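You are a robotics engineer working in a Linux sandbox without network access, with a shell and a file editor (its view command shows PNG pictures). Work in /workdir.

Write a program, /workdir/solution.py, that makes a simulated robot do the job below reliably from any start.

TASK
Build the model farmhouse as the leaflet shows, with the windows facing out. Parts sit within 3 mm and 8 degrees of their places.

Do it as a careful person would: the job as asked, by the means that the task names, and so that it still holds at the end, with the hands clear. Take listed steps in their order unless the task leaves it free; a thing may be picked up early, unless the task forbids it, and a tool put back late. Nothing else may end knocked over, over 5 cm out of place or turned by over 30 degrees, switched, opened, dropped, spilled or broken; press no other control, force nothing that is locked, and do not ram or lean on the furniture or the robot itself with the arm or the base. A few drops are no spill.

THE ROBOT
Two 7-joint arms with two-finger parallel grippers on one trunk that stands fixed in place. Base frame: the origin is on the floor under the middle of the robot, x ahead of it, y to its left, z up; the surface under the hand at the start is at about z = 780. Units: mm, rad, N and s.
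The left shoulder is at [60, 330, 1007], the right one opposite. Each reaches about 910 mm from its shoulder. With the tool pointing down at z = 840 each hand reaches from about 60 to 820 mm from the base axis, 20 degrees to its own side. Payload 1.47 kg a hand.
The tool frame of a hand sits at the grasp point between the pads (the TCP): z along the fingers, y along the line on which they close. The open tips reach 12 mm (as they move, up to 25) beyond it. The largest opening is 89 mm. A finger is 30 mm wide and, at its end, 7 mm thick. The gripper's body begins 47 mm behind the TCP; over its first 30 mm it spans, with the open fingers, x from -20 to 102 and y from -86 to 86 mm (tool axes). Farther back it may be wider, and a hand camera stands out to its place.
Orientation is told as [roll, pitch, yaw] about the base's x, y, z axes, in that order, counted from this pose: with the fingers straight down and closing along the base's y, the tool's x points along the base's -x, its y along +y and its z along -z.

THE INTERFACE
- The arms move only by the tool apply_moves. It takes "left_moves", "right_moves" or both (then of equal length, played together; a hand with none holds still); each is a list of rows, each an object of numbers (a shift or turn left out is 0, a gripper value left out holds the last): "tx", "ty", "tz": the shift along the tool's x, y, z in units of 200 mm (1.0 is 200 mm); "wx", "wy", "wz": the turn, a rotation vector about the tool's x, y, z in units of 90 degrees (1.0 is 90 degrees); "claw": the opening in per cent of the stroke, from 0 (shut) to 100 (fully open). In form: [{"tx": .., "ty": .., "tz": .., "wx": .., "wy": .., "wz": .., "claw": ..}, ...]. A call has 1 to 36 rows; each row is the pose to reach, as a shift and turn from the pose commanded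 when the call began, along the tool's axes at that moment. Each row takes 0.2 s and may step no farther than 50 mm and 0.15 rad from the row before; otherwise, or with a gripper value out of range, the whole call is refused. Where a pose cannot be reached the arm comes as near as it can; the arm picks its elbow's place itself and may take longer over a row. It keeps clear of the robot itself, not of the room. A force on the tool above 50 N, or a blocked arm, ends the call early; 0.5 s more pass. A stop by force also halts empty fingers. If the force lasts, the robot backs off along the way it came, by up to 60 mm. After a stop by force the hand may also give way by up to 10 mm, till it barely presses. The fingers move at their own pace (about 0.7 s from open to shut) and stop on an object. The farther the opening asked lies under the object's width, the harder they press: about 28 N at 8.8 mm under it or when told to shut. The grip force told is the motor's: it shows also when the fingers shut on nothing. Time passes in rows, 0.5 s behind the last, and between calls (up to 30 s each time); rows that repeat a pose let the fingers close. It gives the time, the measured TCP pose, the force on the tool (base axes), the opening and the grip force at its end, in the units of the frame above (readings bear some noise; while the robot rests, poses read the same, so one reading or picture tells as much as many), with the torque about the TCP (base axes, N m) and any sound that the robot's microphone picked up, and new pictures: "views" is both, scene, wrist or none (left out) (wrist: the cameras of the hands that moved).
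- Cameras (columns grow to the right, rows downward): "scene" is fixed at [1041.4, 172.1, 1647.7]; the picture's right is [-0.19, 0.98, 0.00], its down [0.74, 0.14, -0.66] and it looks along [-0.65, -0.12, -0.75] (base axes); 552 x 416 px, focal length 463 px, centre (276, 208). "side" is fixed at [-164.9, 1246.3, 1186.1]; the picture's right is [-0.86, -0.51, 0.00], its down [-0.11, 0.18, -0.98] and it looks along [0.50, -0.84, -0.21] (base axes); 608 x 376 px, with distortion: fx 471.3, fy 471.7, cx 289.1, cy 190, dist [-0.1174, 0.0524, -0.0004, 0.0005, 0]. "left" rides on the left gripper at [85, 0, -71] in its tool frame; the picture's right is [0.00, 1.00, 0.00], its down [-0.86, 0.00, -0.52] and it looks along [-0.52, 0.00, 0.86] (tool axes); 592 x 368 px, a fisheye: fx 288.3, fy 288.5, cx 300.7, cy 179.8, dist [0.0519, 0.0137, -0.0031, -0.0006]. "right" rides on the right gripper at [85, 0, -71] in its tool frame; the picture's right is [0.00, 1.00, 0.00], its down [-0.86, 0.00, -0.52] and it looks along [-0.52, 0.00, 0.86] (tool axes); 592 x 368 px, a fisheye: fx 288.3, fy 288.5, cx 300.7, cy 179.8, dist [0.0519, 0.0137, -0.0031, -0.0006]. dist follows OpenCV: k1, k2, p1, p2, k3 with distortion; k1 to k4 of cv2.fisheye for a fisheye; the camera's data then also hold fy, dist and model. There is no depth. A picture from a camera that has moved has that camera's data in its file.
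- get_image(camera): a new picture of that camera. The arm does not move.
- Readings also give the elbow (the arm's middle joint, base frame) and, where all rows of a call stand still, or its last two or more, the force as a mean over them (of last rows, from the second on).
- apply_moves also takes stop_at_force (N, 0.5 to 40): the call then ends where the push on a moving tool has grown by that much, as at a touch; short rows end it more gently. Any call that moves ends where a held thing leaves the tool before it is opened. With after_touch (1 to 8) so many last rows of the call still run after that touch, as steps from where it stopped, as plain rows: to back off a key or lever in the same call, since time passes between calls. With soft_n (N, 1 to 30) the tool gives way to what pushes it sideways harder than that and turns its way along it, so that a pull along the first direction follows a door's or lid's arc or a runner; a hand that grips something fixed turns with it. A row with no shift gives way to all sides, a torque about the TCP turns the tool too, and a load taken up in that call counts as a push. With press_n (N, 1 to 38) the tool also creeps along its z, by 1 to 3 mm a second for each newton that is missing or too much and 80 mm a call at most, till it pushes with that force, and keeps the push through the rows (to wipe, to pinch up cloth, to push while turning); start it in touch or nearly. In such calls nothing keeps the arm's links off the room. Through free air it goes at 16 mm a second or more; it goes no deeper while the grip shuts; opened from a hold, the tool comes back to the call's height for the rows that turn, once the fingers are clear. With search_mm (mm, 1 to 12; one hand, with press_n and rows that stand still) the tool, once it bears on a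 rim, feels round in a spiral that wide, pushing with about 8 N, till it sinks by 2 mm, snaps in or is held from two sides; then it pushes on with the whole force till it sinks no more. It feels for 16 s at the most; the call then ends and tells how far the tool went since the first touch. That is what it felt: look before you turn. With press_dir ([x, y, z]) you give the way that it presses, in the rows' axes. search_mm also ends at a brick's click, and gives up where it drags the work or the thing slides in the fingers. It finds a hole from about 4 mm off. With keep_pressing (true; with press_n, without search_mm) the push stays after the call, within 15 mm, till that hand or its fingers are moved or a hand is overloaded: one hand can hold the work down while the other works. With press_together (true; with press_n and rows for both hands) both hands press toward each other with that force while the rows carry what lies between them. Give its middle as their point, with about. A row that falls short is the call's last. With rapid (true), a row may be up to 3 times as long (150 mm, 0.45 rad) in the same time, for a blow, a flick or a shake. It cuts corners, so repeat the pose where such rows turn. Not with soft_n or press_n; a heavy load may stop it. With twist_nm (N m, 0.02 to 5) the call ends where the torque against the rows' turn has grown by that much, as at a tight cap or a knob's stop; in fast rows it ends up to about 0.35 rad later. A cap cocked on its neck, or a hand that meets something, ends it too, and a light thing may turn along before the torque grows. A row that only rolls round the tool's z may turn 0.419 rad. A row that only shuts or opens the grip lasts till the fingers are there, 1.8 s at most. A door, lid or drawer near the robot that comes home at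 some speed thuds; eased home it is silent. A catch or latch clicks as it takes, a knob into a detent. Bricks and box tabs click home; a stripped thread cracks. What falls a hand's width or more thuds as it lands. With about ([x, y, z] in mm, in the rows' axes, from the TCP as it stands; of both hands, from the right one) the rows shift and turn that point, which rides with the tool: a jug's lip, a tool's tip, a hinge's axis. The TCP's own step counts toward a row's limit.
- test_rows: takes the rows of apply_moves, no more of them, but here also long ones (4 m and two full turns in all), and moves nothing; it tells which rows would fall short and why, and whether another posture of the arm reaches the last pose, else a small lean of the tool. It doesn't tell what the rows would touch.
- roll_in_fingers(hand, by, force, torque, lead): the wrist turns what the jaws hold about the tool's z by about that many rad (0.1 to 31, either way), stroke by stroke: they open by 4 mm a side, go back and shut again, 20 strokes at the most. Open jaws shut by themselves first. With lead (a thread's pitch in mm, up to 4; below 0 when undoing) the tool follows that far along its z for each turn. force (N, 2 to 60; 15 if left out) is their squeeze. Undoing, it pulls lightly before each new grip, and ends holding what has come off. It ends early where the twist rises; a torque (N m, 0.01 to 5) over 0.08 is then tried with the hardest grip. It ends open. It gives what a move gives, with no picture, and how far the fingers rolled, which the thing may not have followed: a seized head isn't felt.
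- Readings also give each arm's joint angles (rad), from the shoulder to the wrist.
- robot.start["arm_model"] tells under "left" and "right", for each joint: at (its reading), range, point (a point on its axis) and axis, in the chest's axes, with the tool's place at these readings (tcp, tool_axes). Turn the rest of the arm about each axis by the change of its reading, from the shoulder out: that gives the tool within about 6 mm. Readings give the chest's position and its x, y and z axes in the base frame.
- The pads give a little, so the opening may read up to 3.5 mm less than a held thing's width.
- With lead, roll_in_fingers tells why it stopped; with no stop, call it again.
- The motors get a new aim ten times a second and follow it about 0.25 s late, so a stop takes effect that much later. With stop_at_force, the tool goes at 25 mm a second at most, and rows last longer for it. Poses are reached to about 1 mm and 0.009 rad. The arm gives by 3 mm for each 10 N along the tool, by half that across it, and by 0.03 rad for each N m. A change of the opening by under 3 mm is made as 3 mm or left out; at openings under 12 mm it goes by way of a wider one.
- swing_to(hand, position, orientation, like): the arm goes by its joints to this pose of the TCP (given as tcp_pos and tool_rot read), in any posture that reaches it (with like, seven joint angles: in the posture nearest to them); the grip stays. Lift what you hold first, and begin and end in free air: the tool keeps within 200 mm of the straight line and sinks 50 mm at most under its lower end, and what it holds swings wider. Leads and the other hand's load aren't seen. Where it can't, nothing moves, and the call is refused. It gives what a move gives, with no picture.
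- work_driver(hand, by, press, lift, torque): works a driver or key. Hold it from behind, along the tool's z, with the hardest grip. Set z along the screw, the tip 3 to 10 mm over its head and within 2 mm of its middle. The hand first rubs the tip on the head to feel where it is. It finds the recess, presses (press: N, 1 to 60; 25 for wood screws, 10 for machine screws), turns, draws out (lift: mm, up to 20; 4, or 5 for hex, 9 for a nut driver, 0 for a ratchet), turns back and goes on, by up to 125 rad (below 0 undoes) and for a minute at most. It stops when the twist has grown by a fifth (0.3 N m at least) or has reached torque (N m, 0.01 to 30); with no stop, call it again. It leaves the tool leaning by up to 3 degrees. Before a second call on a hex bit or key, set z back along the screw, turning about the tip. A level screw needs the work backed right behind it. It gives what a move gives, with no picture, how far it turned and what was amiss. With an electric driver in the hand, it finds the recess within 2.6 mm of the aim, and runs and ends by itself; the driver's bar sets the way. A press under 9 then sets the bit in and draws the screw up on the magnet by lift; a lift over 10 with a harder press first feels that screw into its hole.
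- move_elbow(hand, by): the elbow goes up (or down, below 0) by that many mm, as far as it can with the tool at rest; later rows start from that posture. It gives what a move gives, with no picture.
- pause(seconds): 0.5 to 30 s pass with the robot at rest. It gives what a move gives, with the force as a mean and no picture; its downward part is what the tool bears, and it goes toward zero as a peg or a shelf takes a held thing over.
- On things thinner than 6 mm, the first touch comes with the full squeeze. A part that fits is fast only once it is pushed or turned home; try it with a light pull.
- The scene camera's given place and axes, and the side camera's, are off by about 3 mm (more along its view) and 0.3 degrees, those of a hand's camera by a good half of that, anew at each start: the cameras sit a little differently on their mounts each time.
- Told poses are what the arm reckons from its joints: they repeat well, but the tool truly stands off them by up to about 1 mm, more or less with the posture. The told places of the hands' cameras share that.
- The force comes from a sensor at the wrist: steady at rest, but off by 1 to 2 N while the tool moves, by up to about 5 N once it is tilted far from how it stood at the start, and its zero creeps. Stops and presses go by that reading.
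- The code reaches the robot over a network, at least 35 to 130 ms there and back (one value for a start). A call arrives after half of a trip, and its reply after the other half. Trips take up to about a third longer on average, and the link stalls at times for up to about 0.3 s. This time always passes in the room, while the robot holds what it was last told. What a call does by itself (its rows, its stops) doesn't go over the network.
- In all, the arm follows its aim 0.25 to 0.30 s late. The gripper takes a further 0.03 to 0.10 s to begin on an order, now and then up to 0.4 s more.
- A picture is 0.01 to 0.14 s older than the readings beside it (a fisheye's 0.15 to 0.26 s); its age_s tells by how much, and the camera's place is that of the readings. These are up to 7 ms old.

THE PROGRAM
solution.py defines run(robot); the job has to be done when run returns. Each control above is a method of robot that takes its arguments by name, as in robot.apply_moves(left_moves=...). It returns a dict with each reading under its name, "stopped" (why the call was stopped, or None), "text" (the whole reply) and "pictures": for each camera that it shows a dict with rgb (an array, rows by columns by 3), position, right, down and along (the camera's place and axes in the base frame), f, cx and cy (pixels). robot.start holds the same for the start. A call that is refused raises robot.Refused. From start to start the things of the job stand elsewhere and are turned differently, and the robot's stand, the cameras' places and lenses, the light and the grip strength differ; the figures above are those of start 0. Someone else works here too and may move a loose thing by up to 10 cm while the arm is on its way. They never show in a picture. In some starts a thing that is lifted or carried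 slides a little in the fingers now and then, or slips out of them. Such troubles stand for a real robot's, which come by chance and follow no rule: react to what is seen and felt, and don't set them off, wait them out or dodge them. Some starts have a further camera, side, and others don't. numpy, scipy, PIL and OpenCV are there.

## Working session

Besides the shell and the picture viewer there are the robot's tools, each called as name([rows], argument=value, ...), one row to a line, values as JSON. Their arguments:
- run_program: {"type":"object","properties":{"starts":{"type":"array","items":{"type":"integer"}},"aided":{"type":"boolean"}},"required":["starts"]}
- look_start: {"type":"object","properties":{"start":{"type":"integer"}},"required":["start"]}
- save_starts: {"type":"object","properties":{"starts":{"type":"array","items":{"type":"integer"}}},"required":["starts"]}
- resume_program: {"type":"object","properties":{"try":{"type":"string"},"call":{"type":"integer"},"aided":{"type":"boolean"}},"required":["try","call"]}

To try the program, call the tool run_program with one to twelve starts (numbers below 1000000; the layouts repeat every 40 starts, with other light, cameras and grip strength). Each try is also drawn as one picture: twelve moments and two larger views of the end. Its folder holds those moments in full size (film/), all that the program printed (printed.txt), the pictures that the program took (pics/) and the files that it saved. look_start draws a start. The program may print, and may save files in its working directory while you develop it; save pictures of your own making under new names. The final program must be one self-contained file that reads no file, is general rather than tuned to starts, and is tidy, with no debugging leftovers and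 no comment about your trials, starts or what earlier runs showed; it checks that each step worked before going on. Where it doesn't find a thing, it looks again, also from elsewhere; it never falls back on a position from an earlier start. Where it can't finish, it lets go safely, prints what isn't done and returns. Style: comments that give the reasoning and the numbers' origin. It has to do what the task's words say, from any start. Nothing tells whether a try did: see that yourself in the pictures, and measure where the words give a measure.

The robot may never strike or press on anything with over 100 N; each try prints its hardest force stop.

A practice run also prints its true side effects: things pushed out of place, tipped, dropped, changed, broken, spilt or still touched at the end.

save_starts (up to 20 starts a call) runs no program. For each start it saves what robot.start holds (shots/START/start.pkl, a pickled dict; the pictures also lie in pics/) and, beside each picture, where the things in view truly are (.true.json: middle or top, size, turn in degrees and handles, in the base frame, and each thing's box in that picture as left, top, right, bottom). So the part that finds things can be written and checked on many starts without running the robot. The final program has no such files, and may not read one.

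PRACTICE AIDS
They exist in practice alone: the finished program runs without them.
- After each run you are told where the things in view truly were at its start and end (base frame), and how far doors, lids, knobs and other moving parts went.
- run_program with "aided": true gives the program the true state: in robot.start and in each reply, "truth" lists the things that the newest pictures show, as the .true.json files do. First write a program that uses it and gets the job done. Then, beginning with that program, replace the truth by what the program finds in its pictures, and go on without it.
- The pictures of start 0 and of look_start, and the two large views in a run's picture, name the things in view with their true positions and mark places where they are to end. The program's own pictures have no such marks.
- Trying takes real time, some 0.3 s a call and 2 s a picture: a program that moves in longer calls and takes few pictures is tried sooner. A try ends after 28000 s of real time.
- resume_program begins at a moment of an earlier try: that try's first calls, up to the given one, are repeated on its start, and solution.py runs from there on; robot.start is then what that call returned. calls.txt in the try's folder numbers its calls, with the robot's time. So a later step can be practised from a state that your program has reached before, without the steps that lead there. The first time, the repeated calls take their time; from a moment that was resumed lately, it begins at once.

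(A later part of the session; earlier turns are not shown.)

```bash
cd /workdir && cat src/d_arm.py && cat dev/diag.py
```

```text
# ----------------------------------------------------------------------------------------------
# The arms.
# ----------------------------------------------------------------------------------------------
# The force reading is off by up to 2 N while the tool moves; twice that is surely a touch.
TOUCH = 4


class Trouble(Exception):
    """A step did not go as it should."""


def between(A, B, share, extra_turns=0):
    """The poses at these shares of the way: the tool's z swings over directly while the tool
    rolls about it, the short way round unless extra turns are asked for."""
    axis = np.cross(A[:3, 2], B[:3, 2])
    swing = np.degrees(np.arctan2(np.linalg.norm(axis), A[:3, 2] @ B[:3, 2]))
    roll = heading((inv(turn(unit(axis), swing) @ A) @ B)[:3, 0]) + 360 * extra_turns
    poses = np.array([turn(unit(axis), s * swing) @ A @ turn(Z, s * roll) for s in share])
    poses[:, :3, 3] = A[:3, 3] + np.outer(share, B[:3, 3] - A[:3, 3])
    return poses, swing, roll


def line(A, B, step=45, extra_turns=0):
    """Poses from A to B, at most step mm and 8 degrees apart (a row may take 50 mm and 8.6)."""
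    _, swing, roll = between(A, B, [1], extra_turns)
    count = int(max(apart(A, B)[0] / step, np.hypot(swing, roll) / 8)) + 1
    return between(A, B, np.arange(1, count + 1) / count, extra_turns)[0]


class Arm:
    # From robot.start['arm_model']: shoulder to elbow to wrist, and from there aside and along to the TCP.
    UPPER, FORE, ASIDE, ALONG = 297.7, 351.2, 76, 247

    def __init__(self, robot, name):
        self.robot, self.name, self.side = robot, name, 1 if name == 'left' else -1
        self.shoulder = np.array([60, 330 * self.side, 1007.0])
        self.other = self.load = self.grip = self.width = None
        self.cast, self.refused = np.zeros(3), []
        self.mount = calibrate(robot.start['pictures'][name], robot.start[f'{name}_finger_gap'])
        self.read(robot.start)

    def read(self, reply):
        self.pose = shift(*reply[f'{self.name}_tcp_pos'])
        self.pose[:3, :3] = Rotation.from_euler('xyz', reply[f'{self.name}_tool_rot']).as_matrix() @ DOWN[:3, :3]
        self.gap = reply[f'{self.name}_finger_gap']
        self.swivel, self.roll = np.degrees(reply[f'{self.name}_joint angles'])[[0, 6]]
        self.force = np.array(reply[f'{self.name}_wrist_force'])
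        if self.load:
            self.load.pose = self.pose @ self.grip
        picture = (reply.get('pictures') or {}).get(self.name)
        blockers = [(hand_in_view(round(self.gap)), self.pose)]
        self.view = picture and View(picture, self.pose @ CAMERA @ self.mount, blockers, self.cast)

    def posture(self, poses):
        """An estimate for each tool pose, with the elbow up and a little outward: the reach to
        spare, the wrist's bend, the last joint's angle, and the places of wrist and elbow."""
        x, z = poses[..., :3, 0], poses[..., :3, 2]
        flange = poses[..., :3, 3] - self.ALONG * z
        forearm, lean = flange - self.shoulder, np.array([0, 0.3 * self.side, 1])
        for _ in range(4):
            outward = unit(forearm - dot(forearm, z)[..., None] * z)
            wrist = flange - self.ASIDE * outward
            span, way = np.linalg.norm(wrist - self.shoulder, axis=-1, keepdims=True), unit(wrist - self.shoulder)
            up = unit(lean - dot(lean, way)[..., None] * way)
            along = (span ** 2 + self.UPPER ** 2 - self.FORE ** 2) / (2 * span)
            elbow = self.shoulder + along * way + np.sqrt(np.maximum(self.UPPER ** 2 - along ** 2, 0)) * up
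            # The elbow is cranked: the forearm's axis runs 12.7 degrees below the line to the wrist.
            forearm = unit(wrist - elbow)
            forearm += np.tan(np.radians(12.7)) * np.cross(np.cross(up, way), forearm)
        bend = angle_of(dot(unit(forearm), z))
        roll = -self.side * np.degrees(np.arctan2(dot(np.cross(outward, x), z), dot(outward, x)))
        return self.UPPER + self.FORE - span[..., 0], bend, roll, wrist, elbow

    def strain(self, poses):
        """0 for an easy pose, 1 or more for one that is out of reach or too near a limit: the arm
        stretched or folded, the wrist straight, or the last joint near its end at 175 degrees."""
        spare, bend, roll, _, _ = self.posture(poses)
        return np.max([1 - (spare - 6) / 50, (spare - 340) / 60, 1 - (bend - 12) / 25, (np.abs(roll) - 135) / 30,
                       np.zeros_like(spare)], axis=0)

    def rows(self, poses, gap=None):
        rows, last = [], np.zeros(3)
        for T in inv(self.pose) @ np.asarray(poses):
            w = rotvec(T)
            last = min(w, w - 2 * np.pi * unit(w), key=lambda v: np.linalg.norm(v - last))
            rows.append(dict(zip(('tx', 'ty', 'tz', 'wx', 'wy', 'wz'), map(float, [*T[:3, 3] / 200, *last / (np.pi / 2)]))))
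            if gap is not None:
                rows[-1]['claw'] = float(np.clip(100 * gap / FULL_GAP, 0, 100))
        return {f'{self.name}_moves': rows}

    def can_follow(self, poses):
        """The robot's own word on it: it also knows its joints' ranges, its trunk and the other arm."""
        picked = np.unique(np.linspace(0, len(poses) - 1, 36).round().astype(int))
        try:
            return 'every row is in reach' in self.robot.test_rows(**self.rows(np.asarray(poses)[picked]))['text']
        except self.robot.Refused:
            return False

    def follow(self, poses, gap=None, look=False, **options):
        """Goes through the poses, one row each. Tells why it stopped, or None."""
        # A picture is up to 0.26 s old and the arm 0.3 s late: three rows at rest let it settle.
        poses = [*poses, *list(poses[-1:]) * 3 * look]
        for first in range(0, len(poses), 36):
            distance, angle = apart(self.pose, poses[first])
            if distance > 49.5 or angle > 8.55:
                return 'it fell short'
            views = 'wrist' if look and first + 36 >= len(poses) else 'none'
            reply = self.robot.apply_moves(**self.rows(poses[first:first + 36], gap), views=views, **options)
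            self.read(reply)
            if reply['stopped']:
                return reply['stopped']
        return None

    def swing(self, goal):
        """Goes by the joints to the goal, which is to be near the parking spot, with the elbow up and outward."""
        like = np.radians([0, -42, -54, 115, -32, 93, self.posture(goal)[2]])
        angles = Rotation.from_matrix((goal @ DOWN)[:3, :3]).as_euler('xyz')
        with contextlib.suppress(self.robot.Refused):
            self.read(self.robot.swing_to(hand=self.name, position=goal[:3, 3].tolist(), orientation=angles.tolist(), like=like.tolist()))

    def holds(self):
        """Empty fingers close to 6 mm under the load's width."""
        return self.gap > self.width - 3

    def set_gap(self, gap):
        # A part that skids between the closing fingers counts as having left them, which ends the call.
        if self.follow([self.pose] * 2, gap):
            self.follow([self.pose] * 2, gap)

    def look(self):
        self.follow([self.pose], look=True)
        return self.view


# ---- practice diagnostics (never part of the final file) ----
import pickle, time, sys, traceback
_LOG = []; _PECKS = []; _T0 = time.time(); _NOW = [0.0, 0]
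_F = open('diag.txt', 'w')
_print = print
def _say(*a): _print('[%4.0f|%3d]' % tuple(_NOW), *a, flush=True, file=_F)
def print(*a):
    _say('!!', *a); _print('[%d]' % _NOW[1], *a)
def _r(v, n=1): return ' '.join('%.*f' % (n, x) for x in np.ravel(v))
def _d(A, B):
    s = difference(A, B); return _r(s[:3]) + ' / ' + _r(np.degrees(s[3:]))
def _wrap(name, before=None, after=None, owner=None):
    space = globals() if owner is None else None
    f = space[name] if space else getattr(owner, name)
    def g(*a, **k):
        c = before(*a, **k) if before else None
        r = f(*a, **k)
        if after: after(c, r, *a, **k)
        return r
    if space: space[name] = g
    else: setattr(owner, name, g)
_SC = [0]; _B = [None]; _GOAL = [None]
_wrap('agreement', after=lambda c, r, *a, **k: _SC.__setitem__(0, r))
_wrap('__init__', after=lambda c, r, self, robot: _B.__setitem__(0, self), owner=Builder)
_conf = confirm
def confirm(scene, part, view, *a):
    P = part.pose; _keep(view, 'confirm', part)
    try: _conf(scene, part, view, *a)
    finally: _say('  confirm', part.kind.name, '%.2f' % _SC[0], _d(part.pose @ shift(*part.kind.shape.middle), P @ shift(*part.kind.shape.middle)))
_sl = see_load
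def see_load(arm):
    G = arm.grip; _keep(arm.view, 'load', arm.load)
    try: return _sl(arm)
    finally: _say('  load %.2f' % agreement(arm.load.kind.shape, arm.load.pose, [arm.view], []), _d(arm.grip @ shift(*arm.load.kind.shape.middle), G @ shift(*arm.load.kind.shape.middle)), 'gap', arm.gap)
def _before_track(self, parent, view):
    _keep(view, 'track', self.house); return self.house.pose, self.house.pose @ self.places[parent]
_wrap('track', before=_before_track, after=lambda c, r, self, parent, view: _say('  track %.2f' % _SC[0], _d(self.house.pose, c[0]), *(() if parent is BASE else ('parent', _d(r, self.house.pose @ self.places[parent])))), owner=Builder)
def _keep(view, what, part):
    scene = _B[0].scene
    _LOG.append(dict(call=_NOW[1], what=what, pic=view._pic, pose=view.pose, cast=view.cast, hand=[(view._gap, T) for _, T in view.blockers], board=scene.board, step=20 - len(_B[0].wanted),
                     parts=[(p.kind.name, p.pose, p.kind.shape.pieces if p.kind.name in ('house', 'hand') else None) for p in scene.parts], index=scene.parts.index(part) if part in scene.parts else None,
                     lost=[(p.kind.name, p.pose, p.kind.shape.pieces if p.kind.name == 'house' else None) for p in scene.lost]))
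def _after_read(c, r, self, reply):
    if self.view:
        p = reply['pictures'][self.name]; self.view._gap = self.gap
        self.view._pic = {**{k: p[k] for k in ('f', 'fy', 'cx', 'cy', 'dist')}, 'rgb': cv2.imencode('.png', np.asarray(p['rgb']))[1]}
_wrap('read', after=_after_read, owner=Arm)
_wrap('release_gap', before=lambda scene, arm, goal: _GOAL.__setitem__(0, goal))
_IN = [False]
_ins = insert
def insert(*a):
    _IN[0] = True
    try: return _ins(*a)
    finally: _IN[0] = False
def _after_lower(c, r, arm, T, *a):
    if _IN[0]:
        aim = _GOAL[0] @ inv(arm.grip); off = difference(arm.pose, aim)
        _PECKS.append(dict(kind=arm.load.kind.name, step=20 - len(_B[0].wanted), arm=arm.name, height=r, aim=aim, pose=arm.pose, goal=_GOAL[0], house=_B[0].house.pose, text=_LAST[0], force=arm.force))
        _say('  peck %.1f' % r, 'tool-xy', _r(off[:2] @ np.array([unit(aim[:2, 0]), unit(aim[:2, 1])]).T), 'yaw', _r(np.degrees(off[5])), (_LAST[0] or '-')[11:17])
    else: _say('  lower %.1f' % r, 'off', _d(arm.pose, raised(T, r)), 'F', _r(arm.force), (_LAST[0] or '-')[:17])
_wrap('lower', after=_after_lower)
def _plan(p):
    T = p.part.pose @ p.tool @ p.lean; U = p.goal @ p.tool
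    return '%s %s at %s cost %.1f gap %.0f tilt %.0f/%.0f lean %.0f tip %s -> %s' % (p.arm.name, p.part.kind.name, _r(p.part.middle, 0), p.cost, p.gap, angle_of(-T[2, 2]), angle_of(-U[2, 2]), apart(p.lean, UPRIGHT)[1], _r(apply(p.tool, [0, 0, tip_of(p.width)]), 0), _r(p.goal[:3, 3], 0))
_wrap('grasp', before=lambda scene, plan, *a: _say('GRASP', _plan(plan), 'real %.0f' % (time.time() - _T0)))
_wrap('find', before=lambda self, views, *a, **k: [_keep(v, 'find', None) for v in views], after=lambda c, r, self, views, *a, **k: _say('FIND', len(views), 'views; missing', [k.name for k in self.missing()]), owner=Builder)
_wrap('fit_in', after=lambda c, r, self, plan, parent, place: _say('PLACED', plan.part.kind.name, 'seen off by', _d(inv(self.house.pose) @ plan.part.kind.twin_near(plan.part.pose, self.house.pose @ self.places[plan.part.kind]), self.places[plan.part.kind]), 'house', _r(self.house.pose[:3, 3]), _r(heading(self.house.pose[:3, 0]))), owner=Builder)
_wrap('hand_over', before=lambda self, part: _say('HANDOVER?', part.kind.name), owner=Builder)
_wrap('ease', before=lambda self, part, goals: _say('EASE', part.kind.name, _r(part.middle, 0), 'up', _r(part.pose[2, :3], 2)), owner=Builder)
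_cs = is_seated
def is_seated(scene, part, goal, view):
    _keep(view, 'seat', part); _LOG[-1]['goal'] = goal
    r = _cs(scene, part, goal, view)
    c = part.kind.shape.corners; d = apply(part.pose, c) - apply(goal, c)
    _say('  seat' if r else '!! seat', part.kind.name, '%.2f' % agreement(part.kind.shape, part.pose, [view], scene.solids(part)), 'max %.1f z %.1f..%.1f' % (np.linalg.norm(d, axis=1).max(), d[:, 2].min(), d[:, 2].max()), 'slant %.0f' % angle_of(unit(view.eye - part.middle)[2]))
    return r
_dt = detect
def detect(scene, layers, kind, wanted, last, fallen, on_rim):
    t = time.process_time(); r = _dt(scene, layers, kind, wanted, last, fallen, on_rim)
    if last or on_rim: _say('DETECT', kind.name, 'cpu %.0f' % (time.process_time() - t), *['%.2f at %s up %s' % (refine(kind, T, layers.views, scene.solids())[0], _r(apply(T, kind.shape.middle), 0), _r(T[2, :3], 2)) for T in r])
    return r
import os
_START = int(os.getcwd().split('start')[-1]) if 'start' in os.getcwd() else -1
_fr = feel_rim
def feel_rim(arm, T, inward):
    _IN[0] = False
    try: U = _fr(arm, T, inward)
    finally: _IN[0] = True
    _say('  rim %.1f' % (U[2, 3] - T[2, 3])); return U
_wrap('straighten', before=lambda arm, T: (arm.pose, _NOW[1]), after=lambda c, r, arm, T: _say('  straight', _NOW[1] - c[1], _d(c[0], T), '->', _d(arm.pose, T), 'F', _r(arm.force)))
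_DROP = set(range(20)) if _START >= 1000 else set()
_RNG = np.random.default_rng(max(_START, 0))
_fi = Builder.fit_in
def _fit_in(self, plan, parent, place):
    step = 20 - len(self.wanted); arm = plan.arm
    if step in _DROP and _RNG.random() < 0.5:
        _DROP.remove(step)
        poses = self.scene.route(arm, stand_off(arm, plan.goal @ inv(arm.grip)), arm.gap)
        if poses is not None:
            arm.follow(poses[:max(1, int(len(poses) * _RNG.uniform(0.4, 1.05)))])
            _say('!! FORCED DROP', plan.part.kind.name, _r(plan.part.middle, 0), 'house', _r(self.house.middle, 0))
            arm.set_gap(arm.width + 6); arm.set_gap(arm.width - 6)
            raise Trouble('dropped')
    return _fi(self, plan, parent, place)
Builder.fit_in = _fit_in
_LAST = [None]
def _after_follow(c, r, self, *a, **k):
    if np.linalg.norm(self.force) > 6: _say('!! FORCE', self.name, _r(self.force), 'at', _r(self.pose[:3, 3], 0), 'tilt %.0f' % angle_of(-self.pose[2, 2]))
_wrap('follow', after=_after_follow, owner=Arm)
_run = run
def run(robot):
    for name in ('apply_moves', 'test_rows', 'swing_to', 'pause', 'move_elbow'):
        def g(_f=getattr(robot, name), _n=name, **k):
            r = _f(**k); _NOW[1] += 1
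            if 'time_s' in r: _NOW[0] = r['time_s']
            if _n == 'apply_moves':
                _LAST[0] = r['stopped']
                if r['stopped'] and 'stop_at_force' not in k: _say('  STOPPED', r['stopped'])
            if _n == 'test_rows' and 'every row is in reach' not in r['text']: _say('  test_rows:', r['text'][:230].replace('\n', ' '))
            return r
        setattr(robot, name, g)
    try: _run(robot)
    except Exception:
        _say('CRASH', traceback.format_exc()); raise
    finally:
        _say('END real %.0f cpu %.0f' % (time.time() - _T0, time.process_time())); pickle.dump(_LOG, open('log.pkl', 'wb')); pickle.dump(_PECKS, open('pecks.pkl', 'wb'))
_wrap('drag', before=lambda scene, part, arm, T, way: _say('DRAG', part.kind.name, _r(part.middle, 0), arm.name, 'by', _r(way, 0), 'tilt %.0f' % angle_of(-T[2, 2])))
_wrap('swing', before=lambda self, goal: self.swivel, after=lambda c, r, self, goal: _say('  swing', self.name, '%.0f -> %.0f' % (c, self.swivel), _d(self.pose, goal)), owner=Arm)
```

```bash
cd /workdir && cat src/g_plan.py src/h_handle.py
```

```text
# ----------------------------------------------------------------------------------------------
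# Choosing a grasp that suits both where a part lies and where it is to go.
# ----------------------------------------------------------------------------------------------
HOVER = 50
# The pads have to reach this far over a part: its height and the arm's are each known to 1 mm, and its edges are bevelled.
LEAST_DEPTH = 3.5
# By how much the fingers open beyond the part, the room that they then need, and what that tightness costs.
OPENINGS = ((8, 1.8, 0.0), (5.5, 1.3, 0.7), (3.5, 0.8, 2.0))
Plan = collections.namedtuple('Plan', 'cost arm part tool lean width gap goal')


@functools.cache
def grasps(kind):
    """Tool poses in the part's axes, their widths, how deep the pads reach over the part, and
    their flaws: a small contact, or one far from the middle."""
    found = []
    for spin, width, patch in kind.pinches:
        solid = [kind.shape.gaps(apply(spin, patch + s * (width / 2 - 1.5) * Y)).min(1) < 0.3 for s in BOTH]
        patch, own = patch[solid[0] & solid[1]], []
        middle, asides = patch.mean(0), np.unique(np.round(patch[:, 0].max() * np.array([-0.6, -0.25, 0, 0.25, 0.6]) / 4) * 4)
        for angle, aside in itertools.product(range(0, 360, 15), asides):
            T = shift(*middle + aside * X) @ turn(Y, angle) @ DOWN
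            x, _, z = apply(inv(T), patch).T
            depths = np.where(np.abs(x) < 13.5, z, np.inf)
            # The pads are 29 mm wide and end 1.1 mm short of the tips.
            for front in np.arange(depths.min() + LEAST_DEPTH, min(depths.min() + 28, z[np.abs(x) < 13.5].max() + 1.5), 1.5):
                touched = patch[depths <= front]
                own.append((spin @ T @ shift(z=front + 1.1 - tip_of(width)), front - depths.min(), len(touched),
                            abs(touched[:, 0].mean() - middle[0])))
        most = max(count for _, _, count, _ in own)
        found += [(T @ turn(Z, flip), width, depth, 0.5 * (most / count - 1) + lever / 25)
                  for T, depth, count, lever in own if count > 0.12 * most for flip in (0, 180)]
    return tuple(map(np.array, zip(*found)))


def raised(T, height):
    """Tool poses backed off, as nearly straight up as the plane of the fingers allows."""
    closing, out = T[..., :3, 1], T.copy()
    out[..., :3, 3] += height * unit(Z - closing[..., 2:] * closing)
    return out


def stand_off(arm, T):
    """Where the hand waits above T to look; drawn in toward the shoulder if the arm would be stretched."""
    above = raised(T, HOVER)
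    above[:2, 3] += max(0, 12 - arm.posture(above)[0]) * unit(arm.shoulder[:2] - above[:2, 3])
    return above


def alike(poses, T, distance, angle):
    turned = angle_of(((poses * T)[..., :3, :3].sum((-2, -1)) - 1) / 2)
    return (np.linalg.norm(poses[..., :3, 3] - T[:3, 3], axis=-1) < distance) & (turned < angle)


def staleness(scene, picks):
    """A grasp that has led nowhere may have had bad luck; one that has done so twice is not tried again."""
    count = sum((alike(picks, T @ spin, 15, 20) for T in scene.tried for spin in spins(2)), np.zeros(len(picks)))
    return np.where(count > 1, np.inf, count)


def awkwardness(scene, arm, poses, widths):
    """What it costs to work at each of the tool poses; infinite where that cannot be done."""
    tilt = angle_of(-poses[..., 2, 2])
    tips = poses[..., :3, 3] + tip_of(widths)[..., None] * poses[..., :3, 2]
    lowest = tips[..., 2] - 12 * np.abs(poses[..., 2, 0]) - (widths / 2 + 7) * np.abs(poses[..., 2, 1])
    possible = (tilt < 62) & (lowest > scene.ground(tips) + 1.2)
    for T in arm.refused:
        possible &= ~alike(poses, T, 80, 25)
    cost = np.full(tilt.shape, np.inf)
    strain = np.maximum(arm.strain(poses[possible]), arm.strain(raised(poses[possible], HOVER / 2)))
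    cost[possible] = np.where(strain < 1, 2.5 * strain + (tilt[possible] / 30) ** 2 + scene.trespass(poses[possible]) / 15, np.inf)
    return cost


def opening(scene, T, width, others, own, leeway=0):
    """The widest opening with which the hand can come down to T and go up again, and its cost.
    others and own are the points of all other things and of the part itself. leeway is added to all clearances."""
    others = others[np.linalg.norm(others - T[:3, 3], axis=1) < 330]

    def clear(gap, height, points, margin):
        solid, at = hand(round(gap)), raised(T, height)
        corners, fingers_end = apply(at, solid.corners), sum(len(piece) for piece, _ in solid.pieces[:6])
        # Things that are not known, such as a pad of paper, may lie about: only the fingers go that low.
        if (corners[:fingers_end, 2] - scene.ground(corners[:fingers_end])).min() + leeway < 1.2 or corners[fingers_end:, 2].min() + leeway < MAT_Z + 14:
            return False
        room = clearances(solid, at, points, 8) + leeway
        return room[:6].min() > margin and room[6:].min() > 3 * margin

    if clear(width, 0, others, 0.3):
        everything = np.vstack([others, own])
        for slack, margin, cost in OPENINGS:
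            if all(clear(width + slack, height, everything, margin) for height in (0, 8, 20, 35)):
                return width + slack, cost
    return None, np.inf


def plan_carry(scene, arm, part, goals, bound=np.inf, askew=0):
    """The easiest way for the arm to take the part to one of the goals (poses of the part), if there
    is one that costs less than bound. The fingers take it askew by that many degrees, which
    reaches farther; the part comes square in them as it is lifted."""
    tools, widths, depths, flaws = grasps(part.kind)
    lean = shift(z=18) @ turn(X, askew) @ shift(z=-18)
    picks = part.pose @ tools @ lean
    cost = flaws + abs(askew) / 4 + awkwardness(scene, arm, picks, widths) + staleness(scene, picks)
    cost[depths - widths / 2 * abs(np.sin(np.radians(askew))) < LEAST_DEPTH - 0.01] = np.inf
    tools, widths, picks, cost = (values[cost < bound] for values in (tools, widths, picks, cost))
    places = goals[:, None] @ tools
    costs = cost + awkwardness(scene, arm, places, widths) + np.array([part.kind.rest_angle(T) / 15 for T in goals])[:, None]
    goal_index, index = np.nonzero(costs < bound)
    # Less turning of the last joint is quicker and swings the part about less.
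    roll, last_roll = arm.posture(picks[index])[2], arm.posture(places[goal_index, index])[2]
    costs = costs[goal_index, index] + np.abs(last_roll - roll) / 400 + np.abs(roll - arm.roll) / 800
    others, shape, best = scene.obstacles(part), part.kind.shape, None
    at_pick = functools.cache(lambda k: opening(scene, picks[k], widths[k], others, surface(shape, part.pose)))
    for n in np.argsort(costs)[:1500]:
        k, goal = index[n], goals[goal_index[n]]
        if costs[n] >= bound:
            break
        gap, tight = at_pick(k)
        if costs[n] + tight < bound:
            total = costs[n] + tight + opening(scene, goal @ tools[k], widths[k], others, surface(shape, goal))[1]
            if total < bound:
                bound, best = total, Plan(total, arm, part, tools[k], lean, widths[k], gap, goal)
    return best


def pickups(scene, arm, part):
    """Plans that only lift the part, the easiest first, each clearly unlike those before."""
    tools, widths, _, flaws = grasps(part.kind)
    cost = flaws + awkwardness(scene, arm, part.pose @ tools, widths) + staleness(scene, part.pose @ tools)
    others, own, given = scene.obstacles(part), surface(part.kind.shape, part.pose), []
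    for k in np.argsort(cost)[:np.isfinite(cost).sum()]:
        if all(apart(tools[k], T)[0] > 10 or apart(tools[k], T)[1] > 20 for T in given):
            gap, tight = opening(scene, part.pose @ tools[k], widths[k], others, own)
            if gap:
                given.append(tools[k])
                yield Plan(cost[k] + tight, arm, part, tools[k], UPRIGHT, widths[k], gap, None)


@contextlib.contextmanager
def offered(scene, part, tool, grip, gap):
    """The scene as it is while a hand at this tool pose holds the part out for the other."""
    holder, before = Part(hand_as_part(round(gap)), tool), part.pose
    scene.parts.append(holder)
    part.pose = tool @ grip
    try:
        yield
    finally:
        scene.parts.remove(holder)
        part.pose = before


def plan_offer(scene, giver, taker, part, goals, bound):
    """A plan to hold the part out so that the other hand can take it on to one of the goals. Each
    hand leans inward by 45 degrees, which gives the quarter turn that no single grasp can make."""
    best = None
    for plan in itertools.islice(pickups(scene, giver, part), 16):
        for spin in spins(2):
            tool = shift(400, 0, 1000) @ turn(X, -45 * giver.side) @ spin @ DOWN
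            cost = plan.cost + 2.5 * giver.strain(tool)
            if cost < bound and giver.strain(tool) < 1 and scene.room(giver, tool, plan.gap, scene.obstacles(part)) > 25:
                with offered(scene, part, tool, inv(plan.tool), plan.width):
                    onward = plan_carry(scene, taker, part, goals, bound - cost)
                if onward:
                    bound = cost + onward.cost
                    best = plan._replace(cost=bound, goal=tool @ inv(plan.tool))
    return best


def plan_drag(scene, arms, part):
    """For a part that lies too close to the board's rim or to other things: an arm, a tool pose that has
    the shut fingers on its top, and the shift that draws it into more room. None if no shift does."""
    shape, others = part.kind.shape, scene.obstacles(part)
    own = surface(shape, part.pose)
    centre, under = own.mean(0), own[:, 2].min() + 2
    top = np.array([*centre[:2], own[np.linalg.norm((own - centre)[:, :2], axis=1) < 14, 2].max()])

    def room(way):
        on_board = apply(inv(scene.board), own + way)
        if on_board[:, 0].min() < BOARD.low[0] - 15 or scene.ground(centre + way) < scene.ground(centre):
            return -np.inf
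        return clearances(shape, shift(*way) @ part.pose, others[others[:, 2] > under]).min()

    now = room(np.zeros(3))
    ways = [way for way in 30 * np.array(spins(16))[:, :3, 0] if all(room(share * way) > min(now, 3) - 0.5 for share in (0.2, 0.5))]
    way = max(ways, key=lambda way: room(way) - way[0] / 10, default=None)
    if way is None or room(way) < now + 5:
        return None
    poses = np.array([shift(*top + 12 * np.sin(np.radians(lean)) * Z) @ spin @ turn(Y, lean) @ DOWN @ shift(z=-tip_of(0))
                      for spin in spins(12) for lean in (0, 20, 40)])
    options = [(cost, arm, T) for arm in arms for T, cost in
               zip(poses, sum(awkwardness(scene, arm, at, np.zeros(len(poses))) for at in (poses, shift(*way) @ poses)) + staleness(scene, poses))]
    for cost, arm, T in sorted(options, key=first):
        if cost < np.inf and all(scene.room(arm, shift(*share * way) @ T, 0, others) > 2 for share in (0, 0.5, 1)):
            return arm, T, way
    return None


def landings(part, T):
    """All poses from which the part, when let go, comes to lie as at T. The hand has room
    to tilt by about 75 degrees in all, so a small part that is to be turned over is set on an edge and tips the rest
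    of the way. It leans 11 degrees less, at least, than would make it tip back."""
    kind, leaning = part.kind, [T]
    corners, weight = apply(T, kind.shape.corners), apply(T, kind.shape.face.mean(0))
    foot = corners[corners[:, 2] < corners[:, 2].min() + 0.5]
    if kind not in LOGS and not kind.same_way_up(T, part.pose):
        for way in [s * axis for axis in T[:3, :3].T if abs(axis[2]) < 0.1 for s in BOTH]:
            edge = foot[(foot @ way).argmax()]
            tipping = np.degrees(np.arctan2((edge - weight) @ way, (weight - edge)[2]))
            leaning += [about(edge, turn(np.cross(Z, way), angle)) @ T for angle in (17, 26, 34, 42) if angle < tipping - 11]
    return np.concatenate([U @ kind.twins for U in leaning])


def free_spots(scene, part, rest, near_to):
    """Places on the mat with room for the part and the fingers, the nearest first. Each is
    a pose and, if that is different, the same turned end for end."""
    cell, size = 3, MAT.high[:2] + 12
    taken = np.ones((2 * size // cell).astype(int) + 1, np.uint8)
    points = apply(inv(scene.board), scene.obstacles(part))
    taken[tuple(((points[(np.abs(points[:, :2]) < size).all(1) & (points[:, 2] > 1), :2] + size) // cell).astype(int).T)] = 0
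    room = cell * cv2.distanceTransform(cv2.erode(taken, np.ones((3, 3))), cv2.DIST_L2, 3)
    spots = []
    for yaw in range(0, 180, 30):
        T = turn(Z, yaw) @ lying(part.kind.shape, rest)
        centres = grid(np.arange(-120, 121, 15), np.arange(-435, 436, 15)).reshape(-1, 1, 2)
        covered = centres + apply(T, part.kind.shape.edge[::9])[:, :2]
        inside = (np.abs(covered) < MAT.high[:2] - 6).all((1, 2))
        least = room[tuple(((covered[inside] + size) // cell).astype(int).T)].min(0)
        spots += [(clearance, scene.board @ shift(*centre[0], 0.4) @ T) for centre, clearance in zip(centres[inside], least) if clearance > 10]
    spots.sort(key=lambda spot: np.linalg.norm(spot[1][:2, 3] - near_to[:2]) - 8 * min(spot[0], 28))
    kept = []
    for _, T in spots:
        if all(apart(T, U)[0] > 70 or apart(T, U)[1] > 45 for U in kept):
            kept.append(T)
            turned = about(apply(T, part.kind.shape.middle), turn(Z, 180)) @ T
            yield [T, turned] if part.kind.misfit(turned, T)[1] > 45 else [T]


# ----------------------------------------------------------------------------------------------
# Taking a part and setting it down.
# ----------------------------------------------------------------------------------------------
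# Shutting 6 mm under a part's width grips with about 20 N, some thirty times the roof's weight.
SQUEEZE = 6
# The longest pins and notches engage over 10 mm.
ENTRY = 12
# How far a part on the ground, one in a hand, and the house may be from where they are thought to be (see fit).
ON_GROUND, IN_AIR, STANDING = (3, 3, 1, 1, 1, 3), (2, 2, 2, 1.5, 1.5, 1.5), (2, 2, 1.5, 0.3, 0.3, 1)


def go(scene, arm, goal, gap=None):
    """Takes the hand to the goal, and gives the picture from there."""
    arrived = scene.travel(arm, goal, gap, look=True)
    if not arrived and not arm.load:
        scene.park(arm)
        arrived = scene.travel(arm, goal, gap, look=True)
    if not arrived:
        arm.refused.append(goal)
        raise Trouble(f'the {arm.name} arm has no way to where it is needed')
    return arm.view


def move(arm, goal, step=15, look=False):
    """A short straight move that ought to be free. Going down, it is still ready to stop at a touch."""
    options = {'stop_at_force': TOUCH} if goal[2, 3] < arm.pose[2, 3] - 10 else {}
    stopped = arm.follow(line(arm.pose, goal, step), look=look, **options)
    if stopped:
        raise Trouble(f'the {arm.name} arm was stopped ({stopped})')
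    return arm.view


def lower(arm, T, start, step, beyond=0):
    """From start mm above T, goes down to T and a little beyond, till it feels a touch; gives how far
    above T it ended. A stop takes 0.25 s, in which rows of 1 mm add 4 N and rows of 2.5 mm add 10 N.
    The joints stick by up to 0.5 mm; that drops out if the move before this one went down too."""
    top = raised(T, start)
    arm.follow([*line(arm.pose, top, 5), top, *line(top, raised(T, -beyond), step)], stop_at_force=2)
    return (arm.pose[:3, 3] - T[:3, 3]) @ (raised(T, 1) - T)[:3, 3]


def confirm(scene, part, view, spread=ON_GROUND):
    """Brings the part's pose up to date with a new picture. If it is not there, it counts as lost."""
    score, T = refine(part.kind, part.pose, [view], scene.solids(part), spread)
    if score > SEEN:
        part.pose = T
    elif not part.trusted:
        scene.lose(part)
        raise Trouble(f'the {part.kind.name} is no longer where it was')
    part.trusted = False


def grasp(scene, plan, spread=ON_GROUND):
    """Shuts the fingers on the part where it is."""
    arm, part, expected = plan.arm, plan.part, plan.part.pose
    confirm(scene, part, go(scene, arm, stand_off(arm, part.pose @ plan.tool @ plan.lean), plan.gap), spread)
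    part.pose = part.kind.settled(part.pose)
    distance, angle = part.kind.misfit(part.pose, expected)
    if distance > 4 or angle > 6:
        raise Trouble(f'the {part.kind.name} lies {distance:.0f} mm and {angle:.0f} degrees from where it was')
    T = part.pose @ plan.tool @ plan.lean
    scene.tried.append(T)
    move(arm, raised(T, 30), 8)
    short = lower(arm, T, 25, 2.5)
    # An early touch, as on a pad of paper beside the part, does no harm if the pads still reach over it.
    tip = apply(arm.pose, [0, 0, tip_of(plan.width)])
    if short > 1.5 and not (short < 9 and apply(part.pose, part.kind.shape.corners)[:, 2].max() > tip[2] + 3.5):
        scene.lose(part)
        raise Trouble(f'the fingers met something {short:.0f} mm above their grip on the {part.kind.name}')
    # The fingers centre the part between them; in their plane it stays where it lay.
    x, _, z = (inv(T) @ arm.pose)[:3, 3]
    arm.set_gap(plan.width - SQUEEZE)
    arm.load, arm.grip, arm.width = part, inv(T @ shift(x, 0, z) @ inv(plan.lean)) @ part.pose, plan.width
    if abs(arm.gap - plan.width) > 3:
        arm.load = None
        arm.set_gap(plan.gap)
        scene.lose(part)
        raise Trouble(f'the fingers missed the {part.kind.name}')


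def see_load(arm):
    """Measures how the load sits in the fingers; False if the picture does not tell. It can only slide and
    turn in the plane of the pads, and now and then it does, so the fit is also begun from several such slides."""
    shape, pads = arm.load.kind.shape, shift(z=tip_of(arm.width) - 7)

    def fitted(slide, spread, reaches):
        start = arm.pose @ pads @ slide @ inv(pads) @ arm.grip
        T = fit([(shape, UPRIGHT)], start, [arm.view], [], np.array(spread), reaches, arm.pose @ pads)
        return agreement(shape, T, [arm.view], []), T

    def worth(item):
        # A fit that lies farther from what was known has to score better, by up to 60 per cent.
        distance, angle = apart(item[1] @ inv(arm.grip) @ pads, arm.pose @ pads)
        return item[0] / min(1 + distance / 50 + angle / 20, 1.6)

    if not arm.holds():
        raise Trouble(f'the {arm.load.kind.name} has left the fingers')
    fits = [fitted(shift(x, 0, z) @ turn(Y, angle), (3, 0.4, 3, 0.3, 6, 0.3), (7, 5, 3, 2, 2))
            for x, z, angle in itertools.product((0, -6, 6), (0, 5), (0, -12, 12))]
    score, T = max(*fits, *(fitted(shift(z=z), (1, 0.4, 1, 0.3, 1.5, 0.3), (4, 3, 2, 2)) for z in (0, 2.5)), key=worth)
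    if score > SEEN / 2:
        arm.load.pose, arm.grip = T, inv(arm.pose) @ T
    return score > SEEN / 2


def release_gap(scene, arm, goal):
    """The opening for letting go of the load at the goal; None if the hand has no room there."""
    return opening(scene, goal @ inv(arm.grip), arm.width, scene.obstacles(arm.load), surface(arm.load.kind.shape, goal), 1)[0]


def release(arm, gap):
    """Lets go and backs off."""
    arm.load = None
    arm.set_gap(gap)
    move(arm, raised(arm.pose, HOVER / 2), 8)
    move(arm, stand_off(arm, raised(arm.pose, -HOVER / 2)))


def set_down(scene, arm, goal):
    """Lays the load on the mat. If it is not clear how it hangs, that is done by feel from higher up."""
    part = arm.load
    go(scene, arm, stand_off(arm, goal @ inv(arm.grip)))
    known = see_load(arm)
    gap = release_gap(scene, arm, goal) or arm.width + 8
    if known:
        move(arm, raised(goal @ inv(arm.grip), 25), 8)
    short = lower(arm, goal @ inv(arm.grip), 6 if known else HOVER, 1.2, 4)
    if known and short > 4:
        raise Trouble(f'something lies where the {part.kind.name} was to be set down')
    corners = apply(part.pose, part.kind.shape.corners)
    part.pose = part.kind.levelled(part.pose, corners[corners[:, 2].argmin()])
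    release(arm, gap)
    confirm(scene, part, arm.look())
    part.pose = part.kind.settled(part.pose)


def drag(scene, part, arm, T, way):
    """Draws the part along the ground by the friction of the shut fingers."""
    confirm(scene, part, go(scene, arm, stand_off(arm, T), 40))
    scene.tried.append(T)
    arm.set_gap(0)
    move(arm, raised(T, 15), 8)
    if lower(arm, T, 8, 1, 6) > -5:
        arm.follow(line(arm.pose, shift(*way) @ arm.pose, 4), press_n=5, press_dir=(-arm.pose[2, :3]).tolist())
    move(arm, stand_off(arm, arm.pose))
    arm.set_gap(40)
    scene.lose(part)


def catch_height(kind):
    """How much too high a part stands that has caught: by a notch or the trough's pit, else by a pin."""
    return COURSE / 2 if kind in (*LOGS, TROUGH) else 8


def feel_rim(arm, T, house):
    """T, corrected in height by a touch: off its place both ways, a log lies on top of the two below.
    It goes 5 mm inward, where a push cannot lever them up, and 9 mm along, away from the balcony."""
    inward = -np.round(unit(apply(inv(house) @ T @ arm.grip, np.zeros(3))[:2]))
    beside = shift(*house[:3, :2] @ (5 * inward + 9 * np.abs(inward[::-1]))) @ T
    move(arm, raised(beside, ENTRY + 5), 5)
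    error = lower(arm, beside, ENTRY + 5, 1, -4) - COURSE
    T = raised(T, error if abs(error) < 4 else 0)
    move(arm, raised(T, ENTRY + 4), 5)
    return T


def straighten(arm, T):
    """Draws the seated load to the middle of its play, which leaves the next part all of its own."""
    for _ in range(3):
        step = difference(T, arm.pose)
        if np.abs(step[:2]).max() > 0.45 or abs(step[5]) > 0.007:
            move(arm, T)


def insert(scene, arm, house, locate):
    """Sets the load into the house. locate gives its goal from a picture. The goal and the load are
    measured in the same picture, so that the errors of arm and camera drop out."""
    def aim():
        if not see_load(arm):
            raise Trouble(f'it is not clear how the {kind.name} sits in the fingers')
        goal = locate(arm.view)
        gap = release_gap(scene, arm, goal)
        if gap is None:
            raise Trouble(f'the fingers have no room to set the {kind.name} in as they hold it')
        return goal, goal @ inv(arm.grip), gap

    kind = arm.load.kind
    # The play is 1 mm each way and nothing is chamfered. After a catch, feel round in steps of a little less.
    offsets = sorted(0.85 * grid(range(-2, 3), range(-2, 3), 0).reshape(-1, 3), key=np.linalg.norm)
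    _, T, _ = aim()
    # With the short lift a log stays in the notch that it has found and draws it along till the other fits too.
    for count, lift in ((9, ENTRY), (9, 2.5), (21, ENTRY)):
        move(arm, raised(T, ENTRY + 10), 8, look=True)
        goal, T, gap = aim()
        if kind in LOGS:
            T = feel_rim(arm, T, house.pose)
        move(arm, raised(T, ENTRY), 5)
        height = ENTRY
        for offset in offsets[:count]:
            height = lower(arm, shift(*goal[:3, :3] @ offset) @ T, min(height + lift, ENTRY), 1, 4)
            if not arm.holds():
                raise Trouble(f'the {kind.name} has left the fingers')
            if height < catch_height(kind) / 2:
                straighten(arm, raised(T, height + 0.5))
                return release(arm, gap)
    raise Trouble(f'the {kind.name} catches on the way into its place')


def is_seated(scene, part, goal, view):
    """Whether the picture shows every corner of the part much nearer its place than a catch would leave it.
    The play allows it 1 mm sideways, so the fit is told that anything more is rather a matter of height."""
    shape = part.kind.shape
    angle = np.degrees(0.7 / shape.radius)
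    fits = [refine(part.kind, T, [view], scene.solids(part), (0.7, 0.7, 2, 3 * angle, 3 * angle, angle))
            for T in (goal, part.pose, shift(z=catch_height(part.kind)) @ goal)]
    score, T = max(fits, key=first)
    if score > SEEN:
        part.pose = T
    errors = apply(T, shape.corners) - apply(goal, shape.corners)
    # Nothing can sink into the house, so a corner that looks too low is half the picture's error.
    errors[errors[:, 2] < 0, 2] /= 2
    return score > SEEN and np.linalg.norm(errors, axis=1).max() < min(0.67 * catch_height(part.kind), 4)
```

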